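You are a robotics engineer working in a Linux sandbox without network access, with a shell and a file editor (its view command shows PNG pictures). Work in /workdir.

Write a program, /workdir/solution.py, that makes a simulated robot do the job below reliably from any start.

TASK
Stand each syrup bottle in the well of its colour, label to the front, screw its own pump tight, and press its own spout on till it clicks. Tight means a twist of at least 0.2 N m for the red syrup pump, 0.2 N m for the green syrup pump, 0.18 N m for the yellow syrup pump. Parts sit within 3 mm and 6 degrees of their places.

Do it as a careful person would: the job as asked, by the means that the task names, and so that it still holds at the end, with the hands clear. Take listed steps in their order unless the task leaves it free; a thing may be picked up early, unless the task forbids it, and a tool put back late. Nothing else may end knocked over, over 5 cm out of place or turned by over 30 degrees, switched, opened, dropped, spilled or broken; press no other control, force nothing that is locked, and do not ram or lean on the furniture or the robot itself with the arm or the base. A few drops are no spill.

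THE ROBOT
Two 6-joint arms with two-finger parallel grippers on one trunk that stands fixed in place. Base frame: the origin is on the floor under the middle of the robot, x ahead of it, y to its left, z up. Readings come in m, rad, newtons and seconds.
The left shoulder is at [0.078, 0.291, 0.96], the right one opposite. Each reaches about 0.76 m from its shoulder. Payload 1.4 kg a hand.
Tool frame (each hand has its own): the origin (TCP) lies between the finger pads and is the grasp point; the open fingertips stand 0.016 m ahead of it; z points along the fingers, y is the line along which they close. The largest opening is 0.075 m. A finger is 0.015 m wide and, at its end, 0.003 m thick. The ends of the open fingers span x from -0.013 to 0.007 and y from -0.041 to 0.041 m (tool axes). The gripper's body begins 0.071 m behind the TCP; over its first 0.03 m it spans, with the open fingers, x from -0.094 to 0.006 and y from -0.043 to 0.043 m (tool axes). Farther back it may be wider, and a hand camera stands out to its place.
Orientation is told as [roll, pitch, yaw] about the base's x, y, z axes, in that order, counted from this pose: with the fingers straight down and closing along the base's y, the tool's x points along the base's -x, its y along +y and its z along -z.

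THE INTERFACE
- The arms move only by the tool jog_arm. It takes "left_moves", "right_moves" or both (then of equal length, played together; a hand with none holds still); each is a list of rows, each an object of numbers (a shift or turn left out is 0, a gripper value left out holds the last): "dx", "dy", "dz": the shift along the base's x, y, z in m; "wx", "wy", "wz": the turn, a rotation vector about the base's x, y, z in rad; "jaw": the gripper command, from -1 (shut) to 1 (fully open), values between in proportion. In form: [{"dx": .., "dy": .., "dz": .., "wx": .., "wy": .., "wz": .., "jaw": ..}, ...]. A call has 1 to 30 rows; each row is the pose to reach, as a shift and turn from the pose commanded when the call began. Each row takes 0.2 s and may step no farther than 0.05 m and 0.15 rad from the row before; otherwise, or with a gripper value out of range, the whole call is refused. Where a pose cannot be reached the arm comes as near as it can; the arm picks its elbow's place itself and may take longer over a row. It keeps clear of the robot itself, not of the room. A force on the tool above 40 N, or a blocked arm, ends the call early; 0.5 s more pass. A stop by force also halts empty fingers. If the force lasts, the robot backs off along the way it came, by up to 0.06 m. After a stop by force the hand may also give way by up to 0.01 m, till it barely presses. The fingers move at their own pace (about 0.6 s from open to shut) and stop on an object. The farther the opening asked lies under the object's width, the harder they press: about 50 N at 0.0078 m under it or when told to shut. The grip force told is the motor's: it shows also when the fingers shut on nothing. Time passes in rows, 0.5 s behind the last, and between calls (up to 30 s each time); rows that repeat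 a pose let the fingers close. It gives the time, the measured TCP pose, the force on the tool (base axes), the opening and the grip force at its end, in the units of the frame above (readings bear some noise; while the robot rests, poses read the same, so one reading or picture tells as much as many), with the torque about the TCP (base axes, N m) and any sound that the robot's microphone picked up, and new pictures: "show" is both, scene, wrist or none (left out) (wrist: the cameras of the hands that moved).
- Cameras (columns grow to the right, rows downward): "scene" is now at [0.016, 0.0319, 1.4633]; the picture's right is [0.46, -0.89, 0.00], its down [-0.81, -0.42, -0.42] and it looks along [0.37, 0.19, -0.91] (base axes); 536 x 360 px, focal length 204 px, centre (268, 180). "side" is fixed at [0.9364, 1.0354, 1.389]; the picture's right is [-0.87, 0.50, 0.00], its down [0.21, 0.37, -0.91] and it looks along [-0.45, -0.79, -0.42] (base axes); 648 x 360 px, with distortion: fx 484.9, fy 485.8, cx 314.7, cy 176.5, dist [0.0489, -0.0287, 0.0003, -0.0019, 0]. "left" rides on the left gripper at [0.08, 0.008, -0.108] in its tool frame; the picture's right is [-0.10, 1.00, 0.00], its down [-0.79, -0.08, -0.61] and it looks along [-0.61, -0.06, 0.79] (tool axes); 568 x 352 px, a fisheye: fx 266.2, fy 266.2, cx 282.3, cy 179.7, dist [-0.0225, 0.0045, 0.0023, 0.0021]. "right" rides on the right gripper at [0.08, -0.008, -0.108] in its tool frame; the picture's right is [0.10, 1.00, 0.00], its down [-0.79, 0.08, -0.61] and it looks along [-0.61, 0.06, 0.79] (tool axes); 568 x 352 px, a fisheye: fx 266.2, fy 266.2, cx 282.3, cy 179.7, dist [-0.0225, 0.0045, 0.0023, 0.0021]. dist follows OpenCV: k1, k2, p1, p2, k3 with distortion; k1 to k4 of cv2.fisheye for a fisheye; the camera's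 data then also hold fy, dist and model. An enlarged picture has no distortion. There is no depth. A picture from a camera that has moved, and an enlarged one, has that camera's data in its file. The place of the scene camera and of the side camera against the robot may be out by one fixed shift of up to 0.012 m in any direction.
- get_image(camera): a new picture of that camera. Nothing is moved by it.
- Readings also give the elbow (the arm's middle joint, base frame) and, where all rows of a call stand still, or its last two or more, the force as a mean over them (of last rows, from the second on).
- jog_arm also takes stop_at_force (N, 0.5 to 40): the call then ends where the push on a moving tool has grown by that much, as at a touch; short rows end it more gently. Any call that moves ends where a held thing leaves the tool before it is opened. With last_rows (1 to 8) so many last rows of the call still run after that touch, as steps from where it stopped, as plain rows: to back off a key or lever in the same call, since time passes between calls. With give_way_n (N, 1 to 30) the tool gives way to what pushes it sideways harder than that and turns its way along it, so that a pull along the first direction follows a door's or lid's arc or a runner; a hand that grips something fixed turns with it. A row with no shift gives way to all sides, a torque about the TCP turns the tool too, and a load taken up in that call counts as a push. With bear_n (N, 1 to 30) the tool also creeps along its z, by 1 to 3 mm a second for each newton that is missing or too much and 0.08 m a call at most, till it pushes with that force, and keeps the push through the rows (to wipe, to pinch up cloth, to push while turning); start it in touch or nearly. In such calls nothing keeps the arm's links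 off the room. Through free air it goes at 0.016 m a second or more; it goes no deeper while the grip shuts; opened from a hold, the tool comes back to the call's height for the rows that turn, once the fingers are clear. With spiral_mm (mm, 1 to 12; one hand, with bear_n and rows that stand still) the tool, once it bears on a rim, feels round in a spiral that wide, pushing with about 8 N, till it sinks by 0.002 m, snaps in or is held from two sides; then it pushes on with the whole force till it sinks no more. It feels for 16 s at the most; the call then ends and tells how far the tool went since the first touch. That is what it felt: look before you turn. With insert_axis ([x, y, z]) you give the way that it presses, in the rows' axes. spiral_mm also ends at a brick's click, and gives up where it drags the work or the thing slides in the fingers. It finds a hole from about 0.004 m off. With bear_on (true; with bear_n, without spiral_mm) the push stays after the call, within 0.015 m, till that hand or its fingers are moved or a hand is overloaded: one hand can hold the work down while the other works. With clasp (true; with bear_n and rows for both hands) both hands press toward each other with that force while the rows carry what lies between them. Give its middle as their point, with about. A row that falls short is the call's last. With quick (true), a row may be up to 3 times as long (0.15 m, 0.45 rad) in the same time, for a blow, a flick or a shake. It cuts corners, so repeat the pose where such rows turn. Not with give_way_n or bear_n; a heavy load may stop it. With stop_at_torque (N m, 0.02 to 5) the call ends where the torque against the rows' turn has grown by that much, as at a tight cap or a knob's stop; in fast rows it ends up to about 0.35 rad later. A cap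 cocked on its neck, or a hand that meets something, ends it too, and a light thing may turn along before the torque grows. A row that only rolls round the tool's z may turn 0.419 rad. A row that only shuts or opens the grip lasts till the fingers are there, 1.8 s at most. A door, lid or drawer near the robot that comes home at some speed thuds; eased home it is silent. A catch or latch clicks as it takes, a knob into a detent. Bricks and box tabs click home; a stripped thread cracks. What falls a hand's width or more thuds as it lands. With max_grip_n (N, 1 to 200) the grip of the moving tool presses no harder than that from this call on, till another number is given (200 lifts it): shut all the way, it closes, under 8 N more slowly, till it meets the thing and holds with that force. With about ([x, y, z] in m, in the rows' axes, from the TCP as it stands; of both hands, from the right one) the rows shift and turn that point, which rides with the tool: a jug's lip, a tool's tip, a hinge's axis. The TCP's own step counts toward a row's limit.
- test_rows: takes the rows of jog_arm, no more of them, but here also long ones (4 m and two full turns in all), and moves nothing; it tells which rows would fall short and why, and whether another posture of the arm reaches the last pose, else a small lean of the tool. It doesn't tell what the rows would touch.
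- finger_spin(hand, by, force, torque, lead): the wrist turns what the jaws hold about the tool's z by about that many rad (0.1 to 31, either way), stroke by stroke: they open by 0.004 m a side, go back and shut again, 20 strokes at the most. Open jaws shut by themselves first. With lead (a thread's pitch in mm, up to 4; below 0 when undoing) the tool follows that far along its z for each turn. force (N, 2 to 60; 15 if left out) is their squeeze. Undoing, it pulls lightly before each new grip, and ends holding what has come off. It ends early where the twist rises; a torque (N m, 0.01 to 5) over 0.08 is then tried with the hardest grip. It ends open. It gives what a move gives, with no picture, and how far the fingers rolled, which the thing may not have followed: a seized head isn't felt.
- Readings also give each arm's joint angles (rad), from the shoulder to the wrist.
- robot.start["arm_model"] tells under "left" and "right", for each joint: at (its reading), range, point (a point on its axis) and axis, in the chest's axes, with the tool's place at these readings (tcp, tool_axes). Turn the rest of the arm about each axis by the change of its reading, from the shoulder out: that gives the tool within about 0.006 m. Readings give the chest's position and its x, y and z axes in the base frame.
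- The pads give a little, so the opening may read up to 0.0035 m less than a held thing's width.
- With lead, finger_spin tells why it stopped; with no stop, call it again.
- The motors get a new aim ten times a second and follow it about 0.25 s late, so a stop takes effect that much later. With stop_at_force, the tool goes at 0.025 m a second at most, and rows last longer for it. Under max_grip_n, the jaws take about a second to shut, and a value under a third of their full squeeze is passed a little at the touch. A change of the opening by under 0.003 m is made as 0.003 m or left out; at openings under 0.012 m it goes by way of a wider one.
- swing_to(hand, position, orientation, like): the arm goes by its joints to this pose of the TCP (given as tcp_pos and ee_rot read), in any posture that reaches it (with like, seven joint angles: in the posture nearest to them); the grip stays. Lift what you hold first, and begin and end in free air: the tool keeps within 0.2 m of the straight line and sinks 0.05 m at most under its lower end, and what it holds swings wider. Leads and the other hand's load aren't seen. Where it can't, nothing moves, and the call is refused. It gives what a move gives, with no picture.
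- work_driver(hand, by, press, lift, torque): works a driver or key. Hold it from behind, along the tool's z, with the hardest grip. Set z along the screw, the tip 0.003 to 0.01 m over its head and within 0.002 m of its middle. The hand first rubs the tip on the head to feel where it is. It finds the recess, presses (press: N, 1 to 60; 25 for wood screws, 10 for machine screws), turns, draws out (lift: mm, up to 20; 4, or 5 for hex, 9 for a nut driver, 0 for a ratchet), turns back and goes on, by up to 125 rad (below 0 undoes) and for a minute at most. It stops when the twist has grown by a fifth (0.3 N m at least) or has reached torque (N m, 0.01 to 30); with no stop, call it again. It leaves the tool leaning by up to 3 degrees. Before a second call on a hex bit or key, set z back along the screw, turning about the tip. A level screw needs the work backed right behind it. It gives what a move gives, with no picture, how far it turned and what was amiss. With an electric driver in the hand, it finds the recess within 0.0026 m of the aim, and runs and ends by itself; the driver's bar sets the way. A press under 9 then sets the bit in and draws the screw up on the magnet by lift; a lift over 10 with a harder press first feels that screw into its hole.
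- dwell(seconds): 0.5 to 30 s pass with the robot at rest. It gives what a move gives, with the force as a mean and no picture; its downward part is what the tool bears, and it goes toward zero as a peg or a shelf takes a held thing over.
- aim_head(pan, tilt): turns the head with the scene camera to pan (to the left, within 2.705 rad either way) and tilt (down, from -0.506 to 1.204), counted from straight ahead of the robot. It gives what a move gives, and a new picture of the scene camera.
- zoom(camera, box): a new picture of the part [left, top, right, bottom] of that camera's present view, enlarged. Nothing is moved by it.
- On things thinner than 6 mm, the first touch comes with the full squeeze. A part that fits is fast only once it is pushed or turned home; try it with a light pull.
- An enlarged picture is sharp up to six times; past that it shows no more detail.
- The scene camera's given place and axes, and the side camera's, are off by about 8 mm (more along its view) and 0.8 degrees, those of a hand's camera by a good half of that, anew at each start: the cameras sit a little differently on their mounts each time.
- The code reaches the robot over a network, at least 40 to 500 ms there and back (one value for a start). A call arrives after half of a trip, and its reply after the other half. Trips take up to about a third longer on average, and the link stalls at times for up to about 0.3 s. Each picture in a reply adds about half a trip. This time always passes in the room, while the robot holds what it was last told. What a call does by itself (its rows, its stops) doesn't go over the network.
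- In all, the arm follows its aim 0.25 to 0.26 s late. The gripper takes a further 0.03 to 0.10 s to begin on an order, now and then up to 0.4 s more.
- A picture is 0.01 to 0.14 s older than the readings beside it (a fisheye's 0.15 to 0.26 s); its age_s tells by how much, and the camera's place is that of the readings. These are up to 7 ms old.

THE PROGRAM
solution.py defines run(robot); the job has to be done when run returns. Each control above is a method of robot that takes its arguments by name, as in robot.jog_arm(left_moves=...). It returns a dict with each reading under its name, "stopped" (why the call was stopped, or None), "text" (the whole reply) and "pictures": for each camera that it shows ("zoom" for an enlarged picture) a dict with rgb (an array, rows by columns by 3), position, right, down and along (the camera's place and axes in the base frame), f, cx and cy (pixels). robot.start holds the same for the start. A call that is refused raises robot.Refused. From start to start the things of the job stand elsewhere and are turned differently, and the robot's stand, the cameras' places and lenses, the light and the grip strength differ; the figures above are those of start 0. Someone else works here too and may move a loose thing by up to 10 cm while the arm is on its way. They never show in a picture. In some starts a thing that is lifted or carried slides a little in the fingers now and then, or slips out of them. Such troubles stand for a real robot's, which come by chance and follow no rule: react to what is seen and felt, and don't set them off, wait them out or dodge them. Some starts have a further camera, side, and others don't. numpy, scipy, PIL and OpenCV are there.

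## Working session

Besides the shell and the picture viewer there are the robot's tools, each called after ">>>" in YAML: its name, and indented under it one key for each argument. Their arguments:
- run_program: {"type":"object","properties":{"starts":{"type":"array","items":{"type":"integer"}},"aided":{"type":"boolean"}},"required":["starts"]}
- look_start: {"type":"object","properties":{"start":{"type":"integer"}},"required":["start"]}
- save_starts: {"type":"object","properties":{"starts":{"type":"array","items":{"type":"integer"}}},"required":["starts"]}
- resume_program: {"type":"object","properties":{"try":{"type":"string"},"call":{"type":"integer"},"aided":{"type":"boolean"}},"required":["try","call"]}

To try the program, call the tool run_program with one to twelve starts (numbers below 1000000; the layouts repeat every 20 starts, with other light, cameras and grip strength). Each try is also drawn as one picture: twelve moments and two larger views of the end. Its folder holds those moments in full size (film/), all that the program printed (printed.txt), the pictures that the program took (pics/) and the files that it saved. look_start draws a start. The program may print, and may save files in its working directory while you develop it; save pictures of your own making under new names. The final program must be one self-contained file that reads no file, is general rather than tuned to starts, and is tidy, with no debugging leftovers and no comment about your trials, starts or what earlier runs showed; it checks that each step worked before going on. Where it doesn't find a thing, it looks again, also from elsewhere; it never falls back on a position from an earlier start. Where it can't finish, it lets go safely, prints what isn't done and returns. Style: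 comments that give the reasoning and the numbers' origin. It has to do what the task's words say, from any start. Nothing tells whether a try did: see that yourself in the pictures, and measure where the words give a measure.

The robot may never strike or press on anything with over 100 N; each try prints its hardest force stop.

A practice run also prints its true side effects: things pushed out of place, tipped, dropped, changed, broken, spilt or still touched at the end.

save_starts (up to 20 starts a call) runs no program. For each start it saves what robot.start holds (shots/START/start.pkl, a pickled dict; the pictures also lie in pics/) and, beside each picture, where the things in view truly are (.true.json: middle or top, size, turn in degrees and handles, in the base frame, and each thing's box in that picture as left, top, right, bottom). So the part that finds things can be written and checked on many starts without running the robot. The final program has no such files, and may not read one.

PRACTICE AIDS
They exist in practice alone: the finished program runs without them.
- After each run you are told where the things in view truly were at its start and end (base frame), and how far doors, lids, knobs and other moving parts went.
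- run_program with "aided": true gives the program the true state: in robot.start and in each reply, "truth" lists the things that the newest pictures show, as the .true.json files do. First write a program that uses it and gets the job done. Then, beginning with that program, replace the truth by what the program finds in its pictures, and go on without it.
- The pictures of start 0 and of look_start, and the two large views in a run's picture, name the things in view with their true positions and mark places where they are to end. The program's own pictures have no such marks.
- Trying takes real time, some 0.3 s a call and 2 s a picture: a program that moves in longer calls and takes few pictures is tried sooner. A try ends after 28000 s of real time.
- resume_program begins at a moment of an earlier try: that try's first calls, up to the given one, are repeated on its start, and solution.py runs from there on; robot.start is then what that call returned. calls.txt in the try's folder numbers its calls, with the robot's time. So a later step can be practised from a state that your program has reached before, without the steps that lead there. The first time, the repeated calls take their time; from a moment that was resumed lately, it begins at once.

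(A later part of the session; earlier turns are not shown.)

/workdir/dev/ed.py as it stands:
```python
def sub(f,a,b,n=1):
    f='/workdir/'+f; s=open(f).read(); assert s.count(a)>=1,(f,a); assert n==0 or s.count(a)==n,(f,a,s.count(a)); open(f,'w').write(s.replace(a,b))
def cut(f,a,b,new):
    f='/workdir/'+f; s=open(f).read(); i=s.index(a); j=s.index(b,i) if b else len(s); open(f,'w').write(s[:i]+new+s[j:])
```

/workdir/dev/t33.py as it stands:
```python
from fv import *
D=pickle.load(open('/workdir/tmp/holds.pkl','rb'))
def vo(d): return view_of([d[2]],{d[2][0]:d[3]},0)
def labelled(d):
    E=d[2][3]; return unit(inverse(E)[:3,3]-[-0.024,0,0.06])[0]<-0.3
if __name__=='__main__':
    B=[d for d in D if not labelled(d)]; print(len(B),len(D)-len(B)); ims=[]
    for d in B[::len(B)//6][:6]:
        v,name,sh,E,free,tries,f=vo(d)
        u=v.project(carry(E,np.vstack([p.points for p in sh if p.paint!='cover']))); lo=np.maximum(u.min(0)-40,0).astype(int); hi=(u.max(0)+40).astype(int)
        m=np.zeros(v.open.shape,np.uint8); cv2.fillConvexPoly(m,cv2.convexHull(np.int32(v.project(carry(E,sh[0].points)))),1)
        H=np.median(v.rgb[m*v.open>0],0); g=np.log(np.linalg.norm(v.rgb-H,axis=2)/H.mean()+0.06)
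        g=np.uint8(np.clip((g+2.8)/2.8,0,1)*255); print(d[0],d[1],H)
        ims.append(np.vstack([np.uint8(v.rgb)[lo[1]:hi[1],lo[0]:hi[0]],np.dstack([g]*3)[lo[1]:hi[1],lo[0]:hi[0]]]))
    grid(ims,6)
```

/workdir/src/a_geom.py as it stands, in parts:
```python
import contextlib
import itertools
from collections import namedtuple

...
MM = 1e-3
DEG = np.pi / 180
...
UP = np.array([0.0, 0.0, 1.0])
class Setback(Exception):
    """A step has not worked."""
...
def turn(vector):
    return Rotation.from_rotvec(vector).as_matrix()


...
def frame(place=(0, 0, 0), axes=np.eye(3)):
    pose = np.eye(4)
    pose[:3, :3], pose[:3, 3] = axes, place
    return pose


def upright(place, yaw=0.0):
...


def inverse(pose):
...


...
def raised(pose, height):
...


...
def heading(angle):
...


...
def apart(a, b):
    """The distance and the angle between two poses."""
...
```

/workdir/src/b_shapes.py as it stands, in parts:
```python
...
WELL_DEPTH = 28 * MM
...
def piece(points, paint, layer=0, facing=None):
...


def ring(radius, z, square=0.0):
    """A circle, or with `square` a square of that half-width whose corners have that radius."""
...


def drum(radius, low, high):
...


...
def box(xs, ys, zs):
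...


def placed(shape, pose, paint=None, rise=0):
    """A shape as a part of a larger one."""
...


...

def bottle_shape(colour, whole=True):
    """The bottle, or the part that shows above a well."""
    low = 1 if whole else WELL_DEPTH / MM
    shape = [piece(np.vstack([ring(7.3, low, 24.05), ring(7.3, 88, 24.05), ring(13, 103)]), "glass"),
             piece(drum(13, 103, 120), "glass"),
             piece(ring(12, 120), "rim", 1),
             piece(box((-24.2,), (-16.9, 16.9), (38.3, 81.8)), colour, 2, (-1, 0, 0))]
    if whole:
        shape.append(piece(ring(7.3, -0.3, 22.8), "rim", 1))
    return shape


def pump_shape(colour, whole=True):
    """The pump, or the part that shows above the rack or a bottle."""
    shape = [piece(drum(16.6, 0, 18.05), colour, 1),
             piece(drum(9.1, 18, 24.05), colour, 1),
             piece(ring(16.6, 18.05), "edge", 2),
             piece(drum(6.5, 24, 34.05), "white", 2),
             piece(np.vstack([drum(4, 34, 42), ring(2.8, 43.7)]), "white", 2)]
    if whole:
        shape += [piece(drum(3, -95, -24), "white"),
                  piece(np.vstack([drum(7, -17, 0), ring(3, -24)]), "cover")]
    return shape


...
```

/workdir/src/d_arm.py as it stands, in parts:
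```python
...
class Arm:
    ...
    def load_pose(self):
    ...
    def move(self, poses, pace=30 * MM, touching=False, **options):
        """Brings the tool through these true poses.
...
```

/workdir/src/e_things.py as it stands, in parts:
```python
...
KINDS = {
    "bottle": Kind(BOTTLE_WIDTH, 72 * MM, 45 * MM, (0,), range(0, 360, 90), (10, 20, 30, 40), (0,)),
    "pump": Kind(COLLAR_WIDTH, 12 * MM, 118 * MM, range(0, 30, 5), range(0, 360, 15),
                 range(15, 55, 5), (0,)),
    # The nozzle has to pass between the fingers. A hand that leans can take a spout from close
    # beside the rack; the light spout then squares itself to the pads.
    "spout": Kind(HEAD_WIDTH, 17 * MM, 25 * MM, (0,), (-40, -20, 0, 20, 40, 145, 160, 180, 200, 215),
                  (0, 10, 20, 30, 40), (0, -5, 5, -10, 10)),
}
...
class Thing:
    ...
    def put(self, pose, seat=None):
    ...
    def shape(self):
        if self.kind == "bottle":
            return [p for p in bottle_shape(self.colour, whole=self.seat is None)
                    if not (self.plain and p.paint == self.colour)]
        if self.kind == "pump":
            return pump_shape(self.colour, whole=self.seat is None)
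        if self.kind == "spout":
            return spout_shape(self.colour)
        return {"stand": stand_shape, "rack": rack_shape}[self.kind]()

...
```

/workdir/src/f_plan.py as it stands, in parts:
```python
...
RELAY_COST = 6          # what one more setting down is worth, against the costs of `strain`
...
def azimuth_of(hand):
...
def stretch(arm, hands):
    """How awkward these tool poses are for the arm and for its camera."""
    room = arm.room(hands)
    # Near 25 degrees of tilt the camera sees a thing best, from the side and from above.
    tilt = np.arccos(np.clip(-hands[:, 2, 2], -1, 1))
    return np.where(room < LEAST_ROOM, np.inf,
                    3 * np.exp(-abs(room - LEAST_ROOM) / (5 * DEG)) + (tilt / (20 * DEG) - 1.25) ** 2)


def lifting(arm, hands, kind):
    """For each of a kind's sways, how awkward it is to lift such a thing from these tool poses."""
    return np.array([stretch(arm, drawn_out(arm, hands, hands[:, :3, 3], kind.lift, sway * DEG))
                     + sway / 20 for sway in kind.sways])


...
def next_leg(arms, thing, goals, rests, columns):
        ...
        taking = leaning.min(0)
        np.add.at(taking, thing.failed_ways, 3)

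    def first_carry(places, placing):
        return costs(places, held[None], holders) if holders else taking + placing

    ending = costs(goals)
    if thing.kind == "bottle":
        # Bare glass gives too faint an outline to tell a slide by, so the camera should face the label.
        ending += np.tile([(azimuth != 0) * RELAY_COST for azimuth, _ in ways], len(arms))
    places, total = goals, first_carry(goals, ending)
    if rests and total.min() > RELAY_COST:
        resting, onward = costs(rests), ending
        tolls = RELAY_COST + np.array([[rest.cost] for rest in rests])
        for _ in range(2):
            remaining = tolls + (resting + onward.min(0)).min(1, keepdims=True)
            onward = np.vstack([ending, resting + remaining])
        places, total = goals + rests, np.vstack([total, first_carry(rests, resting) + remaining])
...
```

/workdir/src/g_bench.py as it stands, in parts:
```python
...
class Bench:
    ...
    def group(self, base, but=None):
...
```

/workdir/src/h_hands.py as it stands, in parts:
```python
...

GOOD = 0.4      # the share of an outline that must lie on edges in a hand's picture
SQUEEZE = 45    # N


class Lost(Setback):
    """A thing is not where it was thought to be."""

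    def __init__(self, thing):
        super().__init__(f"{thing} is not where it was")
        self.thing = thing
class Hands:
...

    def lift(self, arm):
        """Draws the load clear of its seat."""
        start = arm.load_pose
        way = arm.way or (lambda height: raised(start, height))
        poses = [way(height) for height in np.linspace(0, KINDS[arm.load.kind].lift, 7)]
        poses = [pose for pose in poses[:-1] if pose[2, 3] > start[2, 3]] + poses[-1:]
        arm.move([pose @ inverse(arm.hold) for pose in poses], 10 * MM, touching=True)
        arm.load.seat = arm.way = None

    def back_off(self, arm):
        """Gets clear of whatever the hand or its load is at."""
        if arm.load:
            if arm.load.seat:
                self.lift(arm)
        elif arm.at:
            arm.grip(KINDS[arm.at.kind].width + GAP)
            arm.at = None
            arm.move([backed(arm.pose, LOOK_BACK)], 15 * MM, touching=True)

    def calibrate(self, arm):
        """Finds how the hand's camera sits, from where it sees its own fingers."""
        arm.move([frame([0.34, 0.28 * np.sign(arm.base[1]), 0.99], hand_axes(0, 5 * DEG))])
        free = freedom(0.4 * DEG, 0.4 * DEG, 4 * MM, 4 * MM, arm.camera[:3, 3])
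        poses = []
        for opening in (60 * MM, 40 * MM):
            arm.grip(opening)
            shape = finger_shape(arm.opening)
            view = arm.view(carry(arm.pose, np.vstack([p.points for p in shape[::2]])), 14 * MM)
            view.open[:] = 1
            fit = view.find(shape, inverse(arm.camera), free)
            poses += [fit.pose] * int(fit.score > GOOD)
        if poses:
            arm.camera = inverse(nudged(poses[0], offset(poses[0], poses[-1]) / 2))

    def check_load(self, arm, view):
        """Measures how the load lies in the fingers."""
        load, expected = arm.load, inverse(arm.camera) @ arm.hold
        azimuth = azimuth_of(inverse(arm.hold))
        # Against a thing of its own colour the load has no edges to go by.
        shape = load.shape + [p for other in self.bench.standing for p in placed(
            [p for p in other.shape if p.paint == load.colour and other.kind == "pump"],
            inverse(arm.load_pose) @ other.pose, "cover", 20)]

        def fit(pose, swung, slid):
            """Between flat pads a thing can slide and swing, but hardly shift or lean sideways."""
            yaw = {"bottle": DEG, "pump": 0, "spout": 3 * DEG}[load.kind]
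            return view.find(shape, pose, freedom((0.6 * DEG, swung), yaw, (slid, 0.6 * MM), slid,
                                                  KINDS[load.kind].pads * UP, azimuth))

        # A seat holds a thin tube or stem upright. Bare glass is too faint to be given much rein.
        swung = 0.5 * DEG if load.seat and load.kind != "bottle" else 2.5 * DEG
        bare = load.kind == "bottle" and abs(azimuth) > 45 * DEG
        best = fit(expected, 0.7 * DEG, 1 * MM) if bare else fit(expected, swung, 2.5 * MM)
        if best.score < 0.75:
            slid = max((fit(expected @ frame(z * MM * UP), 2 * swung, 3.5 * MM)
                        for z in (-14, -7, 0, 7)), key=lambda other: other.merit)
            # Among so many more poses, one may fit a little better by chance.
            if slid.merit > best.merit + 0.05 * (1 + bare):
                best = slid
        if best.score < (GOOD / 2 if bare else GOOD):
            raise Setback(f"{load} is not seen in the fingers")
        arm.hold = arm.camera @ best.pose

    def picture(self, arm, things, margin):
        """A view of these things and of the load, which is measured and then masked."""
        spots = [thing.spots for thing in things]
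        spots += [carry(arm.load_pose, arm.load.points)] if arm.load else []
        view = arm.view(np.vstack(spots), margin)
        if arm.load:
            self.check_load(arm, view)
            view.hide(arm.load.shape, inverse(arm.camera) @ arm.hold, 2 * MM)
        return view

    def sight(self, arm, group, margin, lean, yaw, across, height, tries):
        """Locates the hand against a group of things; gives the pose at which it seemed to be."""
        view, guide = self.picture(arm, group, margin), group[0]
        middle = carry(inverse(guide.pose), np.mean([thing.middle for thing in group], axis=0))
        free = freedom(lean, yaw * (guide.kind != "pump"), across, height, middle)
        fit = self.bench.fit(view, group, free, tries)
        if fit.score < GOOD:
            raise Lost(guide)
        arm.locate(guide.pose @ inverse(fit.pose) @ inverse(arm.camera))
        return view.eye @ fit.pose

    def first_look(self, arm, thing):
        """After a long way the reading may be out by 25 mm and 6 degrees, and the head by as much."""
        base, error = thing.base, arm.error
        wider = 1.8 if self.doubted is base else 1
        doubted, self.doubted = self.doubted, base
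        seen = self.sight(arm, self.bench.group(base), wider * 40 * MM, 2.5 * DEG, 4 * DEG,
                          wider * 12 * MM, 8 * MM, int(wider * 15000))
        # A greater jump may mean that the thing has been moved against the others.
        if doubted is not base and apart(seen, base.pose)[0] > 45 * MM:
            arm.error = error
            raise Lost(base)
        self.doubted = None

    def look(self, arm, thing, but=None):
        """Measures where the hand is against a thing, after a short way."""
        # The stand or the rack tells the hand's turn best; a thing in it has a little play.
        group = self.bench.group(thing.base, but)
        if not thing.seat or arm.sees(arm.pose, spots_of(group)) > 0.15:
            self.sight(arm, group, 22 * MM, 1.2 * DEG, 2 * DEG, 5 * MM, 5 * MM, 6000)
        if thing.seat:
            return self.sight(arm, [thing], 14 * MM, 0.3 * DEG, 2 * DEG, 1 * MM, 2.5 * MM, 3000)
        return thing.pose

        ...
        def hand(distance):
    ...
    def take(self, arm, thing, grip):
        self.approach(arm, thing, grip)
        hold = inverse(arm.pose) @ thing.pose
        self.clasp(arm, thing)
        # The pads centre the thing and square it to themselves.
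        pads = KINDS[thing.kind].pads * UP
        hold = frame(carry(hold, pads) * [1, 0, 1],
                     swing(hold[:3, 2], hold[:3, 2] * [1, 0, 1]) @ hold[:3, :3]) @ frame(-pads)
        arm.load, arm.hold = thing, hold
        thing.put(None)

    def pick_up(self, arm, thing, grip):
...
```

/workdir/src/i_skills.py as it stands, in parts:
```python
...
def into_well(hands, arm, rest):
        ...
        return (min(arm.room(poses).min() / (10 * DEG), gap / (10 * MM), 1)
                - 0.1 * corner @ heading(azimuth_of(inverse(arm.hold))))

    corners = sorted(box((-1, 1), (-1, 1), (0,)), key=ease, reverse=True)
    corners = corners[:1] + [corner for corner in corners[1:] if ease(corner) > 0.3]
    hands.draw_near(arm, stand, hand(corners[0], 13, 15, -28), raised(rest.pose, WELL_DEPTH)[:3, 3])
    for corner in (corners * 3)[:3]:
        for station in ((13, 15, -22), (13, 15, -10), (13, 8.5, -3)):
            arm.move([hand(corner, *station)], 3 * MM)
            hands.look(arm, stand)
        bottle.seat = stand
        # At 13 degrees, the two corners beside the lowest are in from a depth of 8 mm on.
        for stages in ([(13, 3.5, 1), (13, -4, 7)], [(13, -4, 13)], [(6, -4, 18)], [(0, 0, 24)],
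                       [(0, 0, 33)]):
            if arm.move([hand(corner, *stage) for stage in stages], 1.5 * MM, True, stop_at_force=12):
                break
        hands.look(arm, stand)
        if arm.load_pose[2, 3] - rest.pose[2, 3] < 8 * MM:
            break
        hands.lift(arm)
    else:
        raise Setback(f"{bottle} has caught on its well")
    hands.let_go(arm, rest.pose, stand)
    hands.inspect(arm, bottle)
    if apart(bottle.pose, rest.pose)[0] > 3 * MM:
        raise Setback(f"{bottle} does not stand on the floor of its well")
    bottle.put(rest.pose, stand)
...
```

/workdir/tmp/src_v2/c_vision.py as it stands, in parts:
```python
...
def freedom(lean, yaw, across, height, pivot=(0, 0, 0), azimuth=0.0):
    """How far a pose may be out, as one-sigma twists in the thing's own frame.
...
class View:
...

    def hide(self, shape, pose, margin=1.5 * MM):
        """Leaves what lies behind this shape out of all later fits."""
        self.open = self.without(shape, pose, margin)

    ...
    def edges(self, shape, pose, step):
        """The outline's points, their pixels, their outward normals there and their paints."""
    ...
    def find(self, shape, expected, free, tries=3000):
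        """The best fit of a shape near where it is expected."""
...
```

```bash
cd /workdir; cat src/j_job.py dev/harness.py dev/build.sh dev/ed.py dev/seg.sh dev/fv.py
```

```text
# ---------------------------------------------------------------- the job

MOST_SETBACKS = 7       # for one part


class Job:
    def __init__(self, robot):
        self.robot, self.bench = robot, Bench()
        self.hands = Hands(robot, self.bench)
        self.wide = None        # the head's whole view
        self.views = None       # its enlargements, as last taken with both hands empty
        self.lost = None

    def holder(self):
        return next((arm for arm in self.hands.arms if arm.load), None)

    def seat_of(self, part):
        under = {"pump": "bottle", "spout": "pump"}.get(part.kind)
        return self.bench.parts[under, part.colour] if under else self.bench.stand

    def head_views(self):
        """Three overlapping enlargements of the work area."""
        views = []
        for y in np.linspace(*WORK_AREA[:, 1], 5)[1:4]:
            corners = self.wide.pixels(box(WORK_AREA[:, 0], (y - 0.16, y + 0.16), (TABLE, TABLE + 0.14)))
            views.append(enlarged(self.robot, "scene", np.maximum(corners.min(0), 0),
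                                  np.minimum(corners.max(0), self.wide.size)))
        return views

    def survey(self):
        """Finds every loose thing anew, as someone may have moved it."""
        bench = self.bench
        for arm in self.hands.arms:
            self.hands.park(arm)
        views = self.head_views()
        if self.holder():
            loose = [bench.stand]       # the waiting arm hides much of the rest
        else:
            loose, self.views = [thing for thing in bench.things if not thing.seat], views
        last = {thing: [Rest(thing.pose, None)] for thing in loose if thing.known}
        for thing in last:
            if thing is self.lost or not bench.track(views, thing):
                thing.put(None)
        self.lost = None
        for thing in loose:
            if not thing.known and not bench.seek(views, thing, last.get(thing, [])):
                if thing is bench.rack and thing in last:
                    thing.put(last[thing][0].pose)      # once empty, it has no colour to go by
        for thing in loose:
            if not thing.known and not self.holder():
                if not (thing.kind == "bottle" and self.seek_glass(views, thing)):
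                    self.look_around(thing)
        if bench.extent is None:
            bench.extent = cv2.convexHull(np.float32([s[:2] for t in bench.standing for s in t.spots]))

    def hand_views(self, middle):
        """Views of a place by the nearer hand's camera: from as far round either side as the arm
        reaches, and from straight ahead."""
        bench, hands = self.bench, self.hands
        arm = min(hands.arms, key=lambda arm: np.linalg.norm(arm.base - middle))
        for asides in (range(-100, -30, 10), range(100, 30, -10), (0,)):
            azimuths = bearing(arm, frame(middle)) + np.radians(asides)
            poses = np.array([frame(middle + 0.22 * UP - back * heading(azimuth), hand_axes(azimuth, 15 * DEG))
                              for azimuth in azimuths for back in (0.14, 0.08)])
            for pose in poses[arm.room(poses) > LEAST_ROOM][:1]:
                hands.travel(arm, pose)
                guides = [other for other in bench.standing if not other.seat and other.kind != "spout"
                          and arm.sees(pose, other.spots) > 0.7]
                if guides:
                    hands.doubted = max(guides, key=lambda other: arm.sees(pose, other.spots))
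                    with contextlib.suppress(Lost):
                        hands.first_look(arm, hands.doubted)
                view = arm.view(middle + box((-0.13, 0.13), (-0.13, 0.13), (0, 0.12)), 0)
                hands.park(arm)
                yield view

    def seek_glass(self, views, bottle):
        """Looks for a bottle that turns its label away from the head."""
        bench, bottle.plain = self.bench, True
        try:
            if bench.try_out(views, bottle, bench.glass_guesses(views, bottle), 5 * DEG, 5 * MM):
                bench.find_label([central(views, bottle.middle), *self.hand_views(bottle.pose[:3, 3])],
                                 bottle)
        finally:
            bottle.plain = False
        return bottle.known

    def look_around(self, thing):
        """Looks for a thing with the hands' cameras, beginning near the others of its kind."""
        kin = [other.middle for other in self.bench.standing if other.kind == thing.kind and not other.seat]
        middles = [np.array([0.47, y, TABLE]) for y in (0.35, 0.1, -0.15)]
        middles.sort(key=lambda middle: min([np.linalg.norm(middle - spot) for spot in kin], default=0))
        return any(self.bench.seek([view], thing) for middle in middles for view in self.hand_views(middle))

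    def goals(self, part):
        seat = self.seat_of(part)
        if part.kind == "bottle":
            return [Rest(well(part.colour), seat)]
        if part.kind == "pump":
            return [Rest(upright(PUMP_LOOSE * UP, yaw * DEG), seat) for yaw in range(0, 360, 15)]
        # The card shows the nozzles to the front.
        return [Rest(upright(SPOUT_HOME * UP, yaw_of(inverse(seat.pose) @ self.bench.stand.pose)), seat)]

    def rests(self, part):
        if part.kind == "pump":
            places, step = [Rest(hole, self.bench.rack) for hole in self.bench.free_holes(part)], 15
        else:
            places, step = self.bench.free_spots(self.views), 30
        return [place._replace(local=place.local @ upright((0, 0, 0), yaw * DEG))
                for place in places for yaw in range(0, 360, step)]

    def carry(self, part, goals, rests):
        """Takes a part, unless it is held already, and puts it in the next place on its way."""
        def plan():
            return next_leg(self.hands.arms, part, goals, rests, self.bench.columns(part))

        leg = plan()
        if not leg.arm.load:
            part.failed_ways.append(leg.way)
            self.hands.pick_up(leg.arm, part, leg.grip)
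            part.failed_ways.pop()
            leg = plan()
        if not leg.rest.seat:
            set_down(self.hands, leg.arm, leg.rest)
        else:
            {"bottle": into_well, "pump": into_hole, "spout": onto_stem}[part.kind](
                self.hands, leg.arm, leg.rest)

    def advance(self, part, setbacks):
        """Takes the next step with a part."""
        if self.lost or not self.holder():
            self.survey()
        if not self.bench.stand.known or not (part.known or self.holder()):
            raise Setback(f"{part if self.bench.stand.known else self.bench.stand} is not to be seen")
        seated = part.known and part.seat is self.seat_of(part)
        if seated and part.kind == "pump":
            tighten(self.hands, part)
        elif seated and part.kind == "spout":
            # It may have clicked unheard, so it is pressed again rather than lifted.
            rest = Rest(part.local, part.seat)
            leg = next_leg(self.hands.arms, part, [rest], [], self.bench.columns(part))
            self.hands.take(leg.arm, part, leg.grip)
            press_home(self.hands, leg.arm, rest)
        elif self.holder() and setbacks % 2 == 0:
            self.carry(part, self.rests(part), [])      # to take it afresh
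        else:
            self.carry(part, self.goals(part), self.rests(part))

    def recover(self, setback):
        print(setback)
        self.lost = setback.thing.base if isinstance(setback, Lost) else None
        for arm in self.hands.arms:
            with contextlib.suppress(Setback):
                self.hands.back_off(arm)

    def put_away(self):
        """Sets down what is held, if it can be done."""
        for _ in range(3):
            if self.holder():
                try:
                    self.carry(self.holder().load, self.rests(self.holder().load), [])
                except Setback as setback:
                    self.recover(setback)

    def stage(self, kind):
        """Puts all parts of one kind in place, the far ones first, so as not to reach over any."""
        setbacks = {part: 0 for part in self.bench.things
                    if part.kind == kind and (kind == "bottle" or self.seat_of(part).fast)}

        def turn_of(part):
            stand = self.bench.stand
            far = 0 if not stand.known else np.linalg.norm(
                (stand.pose @ well(part.colour))[:2, 3] - (0, -0.3 if kind == "pump" else 0))
            return not any(arm.load is part for arm in self.hands.arms), setbacks[part] // 2, -far

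        # Each part takes up to four steps that work.
        for _ in range(len(setbacks) * (MOST_SETBACKS + 6)):
            waiting = [part for part in setbacks if not part.fast and setbacks[part] < MOST_SETBACKS]
            if not waiting:
                break
            part = min(waiting, key=turn_of)
            try:
                self.advance(part, setbacks[part])
            except Setback as setback:
                setbacks[part] += 1
                self.recover(setback)
                if setbacks[part] == MOST_SETBACKS:
                    self.put_away()

    def do(self):
        for arm in self.hands.arms:
            self.hands.calibrate(arm)
            self.hands.park(arm)
        self.wide = View(self.robot.aim_head(pan=0.2, tilt=1.0)["pictures"]["scene"])
        self.survey()
        for kind in KINDS:
            self.stage(kind)

    def finish(self):
        self.put_away()
        for arm in self.hands.arms:
            with contextlib.suppress(Setback):
                self.hands.back_off(arm)
                self.hands.park(arm)
        undone = [str(part) for part in self.bench.parts.values() if not part.fast]
        print("Not in place: " + ", ".join(undone) if undone else "All three bottles are done.")


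def run(robot):
    job = Job(robot)
    try:
        job.do()
    except (Setback, robot.Refused) as trouble:
        print(trouble)
    job.finish()


# ======== development harness (not part of the final program)
import pickle, time, traceback, os, sys
from PIL import Image
np.set_printoptions(precision=2, suppress=True, linewidth=200)
LOG = open("log.txt", "w")
TRUTH = {}
N = [0]
JOB = []
_jinit = Job.__init__
def jinit_(s, robot): _jinit(s, robot); JOB.append(s)
Job.__init__ = jinit_
def log(*a): print(*a, file=LOG, flush=True)
class Spy:
    def __init__(s, robot):
        s.r = robot; s.start = robot.start; s.Refused = robot.Refused; s.t = 0
        for t in s.start.get("truth") or []: TRUTH[t["name"]] = t
    def __getattr__(s, name):
        def call(**k):
            r = getattr(s.r, name)(**k); N[0] += 1; s.t = r.get("time_s", s.t); s.last = r
            for t in r.get("truth") or []:
                old = TRUTH.get(t["name"]); TRUTH[t["name"]] = t
                if JOB and old:
                    busy = [x for a in JOB[0].hands.arms for x in (a.load, a.at) if x]
                    d = np.subtract(t["centre"], old["centre"])
                    if np.linalg.norm(d) > 0.004 and not any(x.kind in t["name"] and x.colour in t["name"] for x in busy if x.colour):
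                        log("MOVED", f"#{N[0]}", t["name"], d * 1e3, {k: v for k, v in t.items() if k not in ("name", "box")})
            for h in ("left", "right"):
                if h + "_moves" in k:
                    rows = k[h + "_moves"]
                    log(f"  #{N[0]} t{s.t:.0f} {h[0]} n{len(rows)} to", np.array([rows[-1][x] for x in ("dx","dy","dz")]) * 1e3, np.array([rows[-1][x] for x in ("wx","wy","wz")]) / DEG,
                        {a: b for a, b in k.items() if "moves" not in a} or "", "at", np.array(r[h + "_tcp_pos"]) * 1e3, "w%.1f" % (r[h + "_grip_width"] * 1e3), "F", r[h + "_force"], "T", r[h + "_ft_torque"], r["stopped"] or "",
                        {a: b for a, b in r.items() if "sound" in a or "heard" in a} or "")
            return r
        return call
FITS = []
_find = View.find
def find_(self, shape, expected, free, tries=3000):
    t0 = time.process_time(); f = _find(self, shape, expected, free, tries)
    who = sys._getframe(1); name = (who.f_back.f_back.f_code.co_name if who.f_code.co_name == "fit" else who.f_code.co_name) + " " + str(who.f_locals.get("thing") or who.f_locals.get("load") or "")
    c = frame(np.vstack([p.points for p in shape if p.paint != 'cover']).mean(0)); d = inverse(expected @ c) @ f.pose @ c if f.pose is not None else np.eye(4)
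    log(f"  fit{len(FITS)} #{N[0]} {name} f{self.focal:.0f} score {f.score:.2f} shown {f.shown:.2f} m {f.merit:.2f} d", d[:3, 3] * 1e3, turn_vector(d) / DEG, "%.2fs" % (time.process_time() - t0))
    FITS.append((N[0], name, [tuple(p) for p in shape], expected, free, tries, tuple(f), np.packbits(self.open)))
    PICS[N[0]] = self.picture_
    return f
PICS = {}
_init = View.__init__
def init_(self, picture):
    _init(self, picture); self.picture_ = dict(picture, rgb=cv2.imencode(".png", picture["rgb"])[1])
View.find, View.__init__ = find_, init_
def true_pose(t):
    n = t['name']; c = np.array(t['centre']); y = (t['yaw'] + 90) * DEG
    if 'stand' in n: return upright([c[0], c[1], 0.767], y)
    if 'bottle' in n: return upright(c - [0, 0, 0.06], y)
    if 'spout' in n: return upright(c - [0, 0, 0.011] + 0.0145 * heading(y), y)
    return upright(c + [0, 0, 0.026], y)
def tell(word):
    for n, t in TRUTH.items():
        if word in n: log("  TRUE", n, t.get("centre"), t.get("yaw"), t.get("tilt"), t.get("foot_top_z"), {k: v for k, v in t.items() if k not in "name centre yaw tilt foot_top_z box size".split()} or "")
_print = print
def print(*a, **k):
    _print(*a, **k)
    if "file" not in k: log("SAID", *a)
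def traced(name, text):
    f = globals()[name]
    def g(*a, **k):
        log("STEP", name, f"#{N[0]}", text(*a)); return f(*a, **k)
    globals()[name] = g
def grip_text(arm, hand): return f"{arm.side} az {azimuth_of(hand) / DEG:.0f} tilt {np.arccos(min(1, -hand[2, 2])) / DEG:.0f}"
if "tighten" in globals():
    for n in ("set_down", "into_well", "into_hole", "onto_stem", "press_home"):
        traced(n, lambda h, arm, rest: f"{arm.load} to {rest.seat} {rest.pose[:3, 3] * 1e3} " + grip_text(arm, rest.pose @ inverse(arm.hold)))
    traced("tighten", lambda h, p: str(p))
    _take, _inspect, _look = Hands.take, Hands.inspect, Hands.look
    def take_(s, arm, thing, grip):
        log("STEP take", f"#{N[0]}", thing, thing.pose[:3, 3] * 1e3, grip_text(arm, thing.pose @ grip)); return _take(s, arm, thing, grip)
    def inspect_(s, arm, thing):
        _inspect(s, arm, thing); log("SEEN", thing, thing.local[:3, 3] * 1e3, "yaw %.1f" % (yaw_of(inverse(s.bench.stand.pose) @ thing.pose) / DEG))
    def look_(s, arm, thing, but=None):
        r = _look(s, arm, thing, but); L = sys._getframe(1).f_locals
        if arm.load and "rest" in L:
            o = offset(L["rest"].pose, arm.load_pose); log("OFF", arm.load, o[:3] * 1e3, o[3:] / DEG, "F", arm.force)
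        return r
    Hands.take, Hands.inspect, Hands.look = take_, inspect_, look_
_run = globals().get("experiment") or run
def run(robot):
    try: _run(Spy(robot))
    except Exception:
        log(traceback.format_exc()); print("CRASH", traceback.format_exc()[-300:])
    finally: pickle.dump((FITS, PICS), open("fits.pkl", "wb"))
#!/bin/bash
# build.sh [experiment file] : solution.py with the harness
cd /workdir
python3 - "$@" <<'P'
import glob,sys
s="\n\n".join(open(f).read() for f in sorted(glob.glob('src/[a-y]_*.py')))
for a in sys.argv[1:]:
    if a!='final': s+="\n\n"+open('dev/'+a).read()
if 'final' not in sys.argv: s+=open('dev/harness.py').read()
open('solution.py','w').write(s); compile(s,'solution.py','exec')
P
def sub(f,a,b,n=1):
    f='/workdir/'+f; s=open(f).read(); assert s.count(a)>=1,(f,a); assert n==0 or s.count(a)==n,(f,a,s.count(a)); open(f,'w').write(s.replace(a,b))
def cut(f,a,b,new):
    f='/workdir/'+f; s=open(f).read(); i=s.index(a); j=s.index(b,i) if b else len(s); open(f,'w').write(s[:i]+new+s[j:])
#!/bin/bash
# seg.sh RUN from to : the log between two call numbers
python3 - "$@" <<'P'
import sys,re,glob
run,a,b=sys.argv[1],int(sys.argv[2]),int(sys.argv[3]); n=0
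for l in open(glob.glob(f'/workdir/runs/{run}*/log.txt')[0]):
    m=re.search(r'#(\d+)',l)
    if m: n=int(m.group(1))
    if a<=n<=b and not (' track ' in l or ' seek ' in l):
        if len(sys.argv)<5: l=re.sub(r' at \[[^]]*\]','',l); l=re.sub(r' T \[[^]]*\]','',l)
        l=re.sub(r' +',' ',l.rstrip()); l=re.sub(r' \d\.\d\ds$','',l); print(l[:210])
P
# fv.py RUN fit indices... : draws the fits
from lib import *
import sys,os
def load(run): return pickle.load(open(glob.glob(f'/workdir/runs/{run}*/fits.pkl')[0],'rb'))
def view_of(F,P,i):
    n,name,sh,E,free,tries,f,op=F[i]; p=dict(P[n]); p['rgb']=cv2.imdecode(p['rgb'],1); v=View(p); v.open=np.unpackbits(op)[:v.open.size].reshape(v.open.shape)
    return v,name,[Piece(*x) for x in sh],E,free,tries,Fit(*(tuple(f)+(0,))[:4])
if __name__=='__main__':
    F,P=load(sys.argv[1]); ims=[]; a=sys.argv[2:]; idx=[]
    for x in a: idx+=list(range(int(x.split('-')[0]),int(x.split('-')[-1])+1))
    for i in idx:
        if i>=len(F): break
        v,name,sh,E,free,tries,f=view_of(F,P,i)
        ims.append(draw(v,[(sh,f.pose if f.pose is not None else E)],f'{i} {name} {f.score:.2f}'))
    n=len(ims); grid(ims,min(n,3) if n<=6 else 4,1 if n<=3 else 0.8 if n<=6 else 0.62)
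```

```bash
cd /workdir; cat dev/t35.py; echo ------; cat dev/t36.py; echo ------; cat dev/t37.py; echo -----; cat dev/t10.py; echo ----; cat dev/lib.py; ls runs | tail -15; du -sh runs; df -h . | tail -1
```

```text
from t33 import *
def glass(floor=True,foot=False,inner=False,low=2.2):
    s=[piece(np.vstack([ring(7.3, low, 24.1), ring(7.3, 88, 24.1), ring(13, 103)]), "glass"), piece(drum(13, 103, 120), "glass"), piece(ring(12, 120), "rim", 1)]
    if floor: s.append(piece(ring(5,4.5,21.9),"glass",1))
    if foot: s.append(piece(ring(7.3, -0.3, 22.8), "rim", 1))
    return s
LABEL=piece(box((-24.2,), (-17.5, 17.5), (37.3, 82.8)), "cover", 5, (-1, 0, 0))
def hold_fit(v,sh,E,az,zs=(-14,-7,0,7)):
    fits=[v.find(sh,E@frame(z*MM*UP),freedom((0.6*DEG,3*DEG),DEG,(3.5*MM,0.6*MM),3.5*MM,72*MM*UP,az),1500) for z in zs]
    return max(fits,key=lambda f:f.merit)
if __name__=='__main__':
    L=[d for d in D if labelled(d) and d[2][6][1]>0.97 and d[2][6][2]>0.83][::7]; print(len(L))
    for txt,sh,unmask in (('old',glass(False,True,low=1),0),('floor',glass(),0),('floor+open',glass(),1),('nofloor+open',glass(False),1)):
        rs=np.random.default_rng(1); R=[]
        for d in L:
            v,name,_,E,free,tries,f=vo(d)
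            if unmask: v.open[:]=1
            E=twisted(f.pose,freedom((0,2*DEG),0,(2*MM,0),0,72*MM*UP)@rs.normal(size=6))@frame(rs.uniform(-3,14)*MM*UP)
            g=hold_fit(v,sh+[LABEL],E,0); e=inverse(f.pose)@g.pose; R.append([*(e[:3,3]/MM),turn_vector(e)[1]/DEG,g.score,g.merit])
        R=np.array(R); np.set_printoptions(precision=2); print(txt,'med',np.median(R,0),'rms',np.sqrt((R[:,:4]**2).mean(0)),'bad',(np.linalg.norm(R[:,:3],axis=1)>3).sum(),flush=True)
------
from t35 import *
np.set_printoptions(precision=1)
B=[d for d in D if not labelled(d)][::2]; ims=[]; prev=None
for d in B:
    v,name,_,E,free,tries,f=vo(d); v.open[:]=1
    eye=inverse(E)[:3,3]; az=np.round(np.arctan2(-eye[1],-eye[0])/(90*DEG))*90*DEG
    g=hold_fit(v,glass(),E,az); H=g.pose@upright((0,0,0),az)
    e=inverse(E@upright((0,0,0),az))@H; c=inverse(prev)@H if prev is not None else e; prev=H
    print(d[0][4:],d[1],'%.2f %.2f'%(g.score,g.merit),'vs old',e[:3,3]/MM,'%.1f'%(turn_vector(e)[1]/DEG),'vs prev',c[:3,3]/MM,'%.1f'%(turn_vector(c)[1]/DEG))
    if g.merit<0.56:
        u=v.project(carry(E,np.vstack([p.points for p in glass()]))); lo=np.maximum(u.min(0)-30,0).astype(int); hi=(u.max(0)+30).astype(int)
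        ims.append(draw(v,[(glass(),g.pose)],'')[lo[1]:hi[1],lo[0]:hi[0]])
if ims: grid(ims[:12],6)
------
from t35 import *
np.set_printoptions(precision=2)
S=[]
for run in ('035_start68','035_start77','035_start74','035_start62'):
    F,P=load(run)
    for i,x in enumerate(F):
        if x[1].split()[0] in('track','first_look','look') and 'bottle' in x[1] and x[6][0] is not None and sum(p[1]!='cover' for p in x[2])==5 and x[6][3]>0.45: S.append((run,i,x,P[x[0]]))
print(len(S))
# head tiles: only the last tile is stored, so test hand looks only
S=[d for d in S if 'track' not in d[2][1]]
for lab in (1,0):
  for txt,g in (('rim',glass(False,True,low=1)),('floor',glass()),('both',glass(True,True))):
    R=[]
    for d in S:
        if labelled(d)!=lab: continue
        v,name,sh,E,free,tries,f=vo(d); keep=[p for p in sh if p.paint in COLOURS+('cover',)]
        h=v.find(g+keep,E,free,tries); e=inverse(f.pose@frame(0.07*UP))@h.pose@frame(0.07*UP); R.append([np.linalg.norm(e[:3,3])/MM,h.score,h.merit])
    R=np.array(R); print(lab,txt,len(R),'med',np.median(R,0),'max d',R[:,0].max().round(1),'min',R[:,1:].min(0),flush=True)
-----
from lib import *
from kin import truth
import sys
class R: pass
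def mk(k,c,P):
    t=Thing(k,c); t.put(P); return t
def world(s):
    T=truth(s); th={}
    for n,t in T.items():
        c=n.split()[0]; P=true_pose(t)
        if 'stand' in n: th['stand']=mk('stand',None,P)
        elif 'tray' in n: continue
        elif 'bottle' in n: th['bottle',c]=mk('bottle',c,P)
        elif 'spout' in n: th['spout',c]=mk('spout',c,P@frame([0.0145,0,0]))
        else: th['pump',c]=mk('pump',c,P)
    d=th['pump','red'].pose[:3,3]-th['pump','green'].pose[:3,3]
    th['rack']=mk('rack',None,upright(th['pump','yellow'].pose[:3,3],np.arctan2(d[1],d[0])))
    for c in COLOURS: th['pump',c].put(th['pump',c].pose,th['rack'])
    return th
if __name__=='__main__':
  for s in range(20):
    r=R(); r.start=pickle.load(open(f'../shots/{s}/start.pkl','rb')); arms=[Arm(r,'left'),Arm(r,'right')]
    try: th=world(s); [th[k,c] for k in KINDS for c in COLOURS]
    except KeyError as e: print(s,'missing',e); continue
    out=[];t0=time.time(); rack=th['rack']
    for kind in KINDS:
        todo=sorted(COLOURS,key=lambda c:-np.linalg.norm((th['stand'].pose@well(c))[:2,3]-[0.06,-0.3 if kind=='pump' else 0])); n=0
        while todo:
            c=todo.pop(0); n+=1
            t=th[kind,c]
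            cols=[k for o in th.values() if o is not t for k in o.columns()]
            if kind=='bottle': goals=[Rest(well(c),th['stand'])]
            if kind=='pump': goals=[Rest(upright(0.110*UP,y*DEG),th['bottle',c]) for y in range(0,360,15)]
            if kind=='spout': goals=[Rest(upright(SPOUT_HOME*UP,yaw_of(inverse(th['pump',c].pose)@th['stand'].pose)),th['pump',c])]
            if kind=='pump': rests=[Rest(h@upright((0,0,0),y*DEG),rack) for y in range(0,360,15) for h in holes() if all(apart(th['pump',o].pose,rack.pose@h)[0]>0.02 for o in COLOURS if o!=c)]
            else:
                sp=np.array([frame([x,y,0.73]) for x in np.arange(0.34,0.56,0.04) for y in np.arange(-0.2,0.45,0.04)])
                sp=sp[gaps(cols,sp,np.zeros((1,4))).min(1)>0.045]
                rests=[Rest(p@upright((0,0,0),y*DEG),None) for p in sp for y in range(0,360,30)]
            txt=''
            for k in range(4):
                try: leg=next_leg(arms,t,goals,rests,cols)
                except Setback as e:
                    if n<6: txt+='later'; todo.append(c)
                    else: txt+='FAIL'; t.put(goals[0].pose,goals[0].seat)
                    break
                txt+=leg.arm.side[0].upper()+'%d'%round(np.arccos(min(1,-leg.grip[2,2]))/DEG)
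                if kind=='pump':
                    K=KINDS[kind]; txt+='[%d,%d]'%tuple(K.sways[lifting(leg.arm,(P@leg.grip)[None],K).argmin()] for P in (t.pose,leg.rest.pose))
                t.put(leg.rest.pose,leg.rest.seat)
                if any(leg.rest is g for g in goals):
                    if kind=='pump':
                        a,ti,a0,a1=best_stroke(arms,t,cols); txt+='(%s%d,%d)'%(a.side[0],round(ti/DEG),round((a0-a1)/DEG))
                    break
            out.append(c[0]+':'+txt)
        out.append('|')
    print(s,' '.join(out),'%.1fs'%(time.time()-t0),flush=True)
----
import glob,pickle,json,time
from PIL import Image
for _f in sorted(glob.glob('/workdir/src/[a-y]_*.py')): exec(compile(open(_f).read(),_f,'exec'))
np.set_printoptions(precision=4,suppress=True,linewidth=200)
def draw(v,items,txt='',sc=1):
    im=np.clip(v.rgb,0,255).astype(np.uint8).copy(); im[v.open==0]//=2
    if sc!=1: im=cv2.resize(im,None,fx=sc,fy=sc,interpolation=cv2.INTER_CUBIC)
    for sh,T in items:
        if T is None: continue
        for u in v.edges(sh,T,np.linalg.norm(T[:3,3])/v.focal*7/sc)[1]:
            if abs(u).max()<5000: cv2.circle(im,tuple(np.round(((u+.5)*sc-.5)*16).astype(int)),12,(0,0,255),-1,cv2.LINE_AA,4)
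    cv2.putText(im,txt,(4,18),0,0.6,(255,0,255),2)
    return im
def grid(ims,cols,sc=1,out='/workdir/tmp/a.png'):
    h=max(i.shape[0] for i in ims);w=max(i.shape[1] for i in ims)
    W=np.zeros((h*((len(ims)+cols-1)//cols),w*min(cols,len(ims)),3),np.uint8)
    for k,i in enumerate(ims): W[k//cols*h:k//cols*h+i.shape[0],k%cols*w:k%cols*w+i.shape[1]]=i
    Image.fromarray(cv2.resize(W,None,fx=sc,fy=sc,interpolation=cv2.INTER_AREA)).save(out)
def true_pose(t):
    n=t['name']; c=np.array(t['centre']); y=(t['yaw']+90)*DEG
    if 'stand' in n: return upright([c[0],c[1],0.767],y)
    if 'bottle' in n: return upright(c-[0,0,0.06],y)
    if 'spout' in n: return upright(c-[0,0,0.011]+0.0145*heading(y)*0,y)
    return upright(c+[0,0,0.0255],y)
def shape_of(n):
    c=n.split()[0]
    return stand_shape() if 'stand' in n else bottle_shape(c) if 'bottle' in n else spout_shape(c) if 'spout' in n else pump_shape(c)
def pic(run,n):
    j=json.load(open(f'/workdir/runs/{run}/pics/{n}.json')); j['rgb']=np.array(Image.open(f'/workdir/runs/{run}/pics/{n}.png').convert('RGB')); return j
034_start48
034_start54
034_start59
035_start61
035_start62
035_start63
035_start64
035_start65
035_start66
035_start67
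035_start68
035_start71
035_start74
035_start77
035_start78
5.4G	runs
/dev/vda        252G  7.1G   75G   9% /
```

```bash
cd /workdir; cp -r src tmp/src_v3; cat > tmp/e1.py <<'P'
import sys; sys.path.insert(0,'/workdir/dev')
from ed import *
# 1. held bottle
cut('src/b_shapes.py','def bottle_shape(','def pump_shape(','''def bottle_shape(colour, foot):
    """A bottle whose foot is "hidden" in a well, "standing" on a top, or "free"."""
    low = {"hidden": WELL_DEPTH / MM, "standing": 1, "free": 2.2}[foot]
    body = np.vstack([ring(7.3, low, 24.1), ring(7.3, 88, 24.1), ring(13, 103)])
    shape = [piece(body, "glass"), piece(drum(13, 103, 120), "glass"),
             piece(ring(12, 120), "rim", 1),
             piece(box((-24.2,), (-16.9, 16.9), (38.3, 81.8)), colour, 2, (-1, 0, 0))]
    # Where the foot touches a top, it makes a bright line. Else its thick floor shows better.
    return shape + {"hidden": [], "standing": [piece(ring(7.3, -0.3, 22.8), "rim", 1)],
                    "free": [piece(ring(5, 4.5, 21.9), "glass", 1)]}[foot]


''')
sub('src/e_things.py','''            return [p for p in bottle_shape(self.colour, whole=self.seat is None)
                    if not (self.plain and p.paint == self.colour)]''','''            foot = "hidden" if self.seat else "standing" if self.known else "free"
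            return [p for p in bottle_shape(self.colour, foot)
                    if not (self.plain and p.paint == self.colour)]''')
sub('src/c_vision.py','''    def hide(self, shape''','''    def unmasked(self):
        view = copy.copy(self)
        view.open = np.ones_like(self.open)
        return view

    def hide(self, shape''')
sub('src/a_geom.py','import contextlib\n','import contextlib\nimport copy\n')
sub('src/h_hands.py','''            view.open[:] = 1
            fit = view.find(shape, inverse(arm.camera), free)
            poses += [fit.pose] * int(fit.score > GOOD)''','''            fit = view.unmasked().find(shape, inverse(arm.camera), free)
            poses += [fit.pose] * int(convincing(fit))''')
sub('src/h_hands.py','''GOOD = 0.4      # the share of an outline that must lie on edges in a hand's picture
SQUEEZE = 45    # N
''','''SQUEEZE = 45    # N


def convincing(fit):
    """Whether a fit in a hand's picture is true: by its colours or, as glare may wash those
    out, by all its edges. Chance fits stay under 0.3 and 0.5."""
    return fit.score > 0.4 or fit.merit > 0.6
''')
sub('src/h_hands.py','if fit.score < GOOD:','if not convincing(fit):')
cut('src/h_hands.py','    def check_load(','    def picture(','''    def check_load(self, arm, view):
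        """Measures how the load lies in the fingers."""
        load, expected = arm.load, inverse(arm.camera) @ arm.hold
        azimuth, pads = azimuth_of(inverse(arm.hold)), KINDS[load.kind].pads * UP
        # Against a thing of its own colour the load has no edges to go by.
        shape = load.shape + [p for other in self.bench.standing for p in placed(
            [p for p in other.shape if p.paint == load.colour and other.kind == "pump"],
            inverse(arm.load_pose) @ other.pose, "cover", 20)]
        if load.kind == "bottle":
            view = view.unmasked()      # its outline shows best of all against the black fingers
        bare = load.kind == "bottle" and abs(azimuth) > 45 * DEG
        # A seat holds a thin tube or stem upright.
        loose = 0.5 * DEG if load.seat and load.kind != "bottle" else 2.5 * DEG

        def fit(slid, swung, width):
            """Between flat pads a thing can slide and swing, but hardly shift or lean sideways."""
            yaw = {"bottle": DEG, "pump": 0, "spout": 3 * DEG}[load.kind]
            axes = turn(swung * DEG * heading(azimuth + 90 * DEG))
            pose = expected @ frame(pads, axes) @ frame(slid * MM * UP - pads)
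            free = freedom((0.6 * DEG, width * loose), yaw, (width * 2.5 * MM, 0.6 * MM),
                           width * 2.5 * MM, pads, azimuth)
            return view.find(shape, pose, free, 2000)

        best = fit(0, 0, 1)
        for sure, slides, swings in ((0.68, (-14, -7, 0, 7), (0,)),
                                     (0.52, range(-35, 15, 10), range(-24, 25, 12))):
            if best.merit < sure and (bare or best.score < sure + 0.07):
                other = max((fit(slid, swung, 1.6) for slid in slides for swung in swings),
                            key=lambda other: other.merit)
                # Among so many more poses, one may fit a little better by chance.
                if other.merit > best.merit + 0.05:
                    best = other
        # Bare glass has no colour, and chance edges bring it to a merit of 0.47.
        if not (best.merit > 0.48 if bare else convincing(best)):
            raise Setback(f"{load} is not seen in the fingers")
        arm.hold = arm.camera @ best.pose

''')
# 3. first look
cut('src/h_hands.py','    def first_look(','    def look(','''    def first_look(self, arm, thing):
        """After a long way the reading may be out by 25 mm and 6 degrees, and the head by as much."""
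        base, error = thing.base, arm.error
        wider = 1.7 if self.doubted is base else 1
        doubted, self.doubted = self.doubted, base
        self.sight(arm, self.bench.group(base), wider * 45 * MM, 2.8 * DEG, 4 * DEG,
                   wider * 14 * MM, 9 * MM, int(wider * 20000))
        # A greater jump may mean that the thing has been moved against the others.
        if doubted is not base and np.linalg.norm((arm.error - error)[:3]) > 45 * MM:
            arm.error = error
            raise Lost(base)
        self.doubted = None

''')
# 4. lift
cut('src/h_hands.py','    def lift(','    def back_off(','''    def lift(self, arm):
        """Draws the load clear of its seat, with a look every 45 mm so as not to drag that along."""
        load, start = arm.load, arm.load_pose
        way = arm.way or (lambda height: raised(start, height))
        top = KINDS[load.kind].lift
        for height in np.linspace(0, top, int(np.ceil(top / (45 * MM))) + 1)[1:]:
            poses = [pose for pose in (way(height - 15 * MM), way(height))
                     if pose[2, 3] > arm.load_pose[2, 3]]
            if poses:
                arm.move([pose @ inverse(arm.hold) for pose in poses], 10 * MM, touching=True)
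                if load.seat and height < top:
                    with contextlib.suppress(Setback):
                        self.look(arm, load.seat)
        load.seat = arm.way = None

''')
sub('src/h_hands.py','''        arm.load, arm.hold = thing, hold
        thing.put(None)
''','''        arm.load, arm.hold, thing.local = thing, hold, None
''')
sub('src/f_plan.py','+ sway / 20 for sway','+ sway / 8 for sway')
# 5. signed tilt
sub('src/f_plan.py','tilt = np.arccos(np.clip(-hands[:, 2, 2], -1, 1))','tilt = np.arctan2(-hands[:, 2, 0], -hands[:, 2, 2])')
sub('src/e_things.py','(0, 10, 20, 30, 40), (0, -5, 5, -10, 10))','range(-20, 50, 10), (0, -5, 5, -10, 10))')
sub('src/f_plan.py','''        # Bare glass gives too faint an outline to tell a slide by, so the camera should face the label.
        ending += np.tile([(azimuth != 0) * RELAY_COST for azimuth, _ in ways], len(arms))''','''        # A slide in the fingers shows more surely if the camera faces the label.
        ending += np.tile([(azimuth != 0) * 3 for azimuth, _ in ways], len(arms))''')
# into_well
sub('src/i_skills.py','''            arm.move([hand(corner, *station)], 3 * MM)
''','''            arm.move([hand(corner, *station)], 3 * MM, stop_at_force=12)
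''')
sub('src/i_skills.py','''        if arm.load_pose[2, 3] - rest.pose[2, 3] < 8 * MM:
            break''','''        if arm.load_pose[2, 3] - rest.pose[2, 3] < 8 * MM and apart(arm.load_pose, rest.pose)[1] < 8 * DEG:
            break''')
P
python3 tmp/e1.py; grep -n "GOOD" src/*.py; cat dev/t33.py; cat dev/kin.py | head -30; ls shots | wc -l
```

```text
from fv import *
D=pickle.load(open('/workdir/tmp/holds.pkl','rb'))
def vo(d): return view_of([d[2]],{d[2][0]:d[3]},0)
def labelled(d):
    E=d[2][3]; return unit(inverse(E)[:3,3]-[-0.024,0,0.06])[0]<-0.3
if __name__=='__main__':
    B=[d for d in D if not labelled(d)]; print(len(B),len(D)-len(B)); ims=[]
    for d in B[::len(B)//6][:6]:
        v,name,sh,E,free,tries,f=vo(d)
        u=v.project(carry(E,np.vstack([p.points for p in sh if p.paint!='cover']))); lo=np.maximum(u.min(0)-40,0).astype(int); hi=(u.max(0)+40).astype(int)
        m=np.zeros(v.open.shape,np.uint8); cv2.fillConvexPoly(m,cv2.convexHull(np.int32(v.project(carry(E,sh[0].points)))),1)
        H=np.median(v.rgb[m*v.open>0],0); g=np.log(np.linalg.norm(v.rgb-H,axis=2)/H.mean()+0.06)
        g=np.uint8(np.clip((g+2.8)/2.8,0,1)*255); print(d[0],d[1],H)
        ims.append(np.vstack([np.uint8(v.rgb)[lo[1]:hi[1],lo[0]:hi[0]],np.dstack([g]*3)[lo[1]:hi[1],lo[0]:hi[0]]]))
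    grid(ims,6)
import numpy as np, pickle, json, glob
from scipy.spatial.transform import Rotation as Rot
R0=np.diag([-1.,1.,-1.])
def rv(v): return Rot.from_rotvec(v).as_matrix()
def hand_rot(az,tilt):
    return rv([0,0,az])@rv([0,-tilt,0])@R0
class Kin:
    def __init__(s,model,chest=(0,0,0.96)):
        k=[0,1,3,4,5,6]
        s.q0=np.array(model['at'])[k]; s.rng=np.array(model['range'])[k]
        s.pt=np.array(model['point'])[k]+chest; s.ax=np.array(model['axis'])[k]; s.ax/=np.linalg.norm(s.ax,axis=1)[:,None]
        s.p0=np.array(model['tcp'])+chest; u,_,v=np.linalg.svd(np.array(model['tool_axes']).T); s.R0=u@v
    def fk(s,q,jac=False):
        R=np.eye(3);t=np.zeros(3);A=[];P=[]
        for i in range(6):
            A.append(R@s.ax[i]);P.append(R@s.pt[i]+t)
            Ri=rv(s.ax[i]*(q[i]-s.q0[i])); t=t+R@(s.pt[i]-Ri@s.pt[i]); R=R@Ri
        p=R@s.p0+t; Rt=R@s.R0
        if not jac: return p,Rt
        A=np.array(A);P=np.array(P)
        return p,Rt,np.vstack([np.cross(A,p-P).T,A.T])
    def ik(s,p,R,q=None):
        q=np.array(s.q0 if q is None else q,float)
        for it in range(60):
            pp,RR,J=s.fk(q,True)
            e=np.r_[p-pp,0.2*Rot.from_matrix(R@RR.T).as_rotvec()]
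            if np.linalg.norm(e)<1e-4: return q
            J[3:]*=0.2
            d=np.linalg.solve(J.T@J+1e-4*np.eye(6),J.T@e)
            q=np.clip(q+d/max(1,np.abs(d).max()/0.4),s.rng[:,0],s.rng[:,1])
20
```

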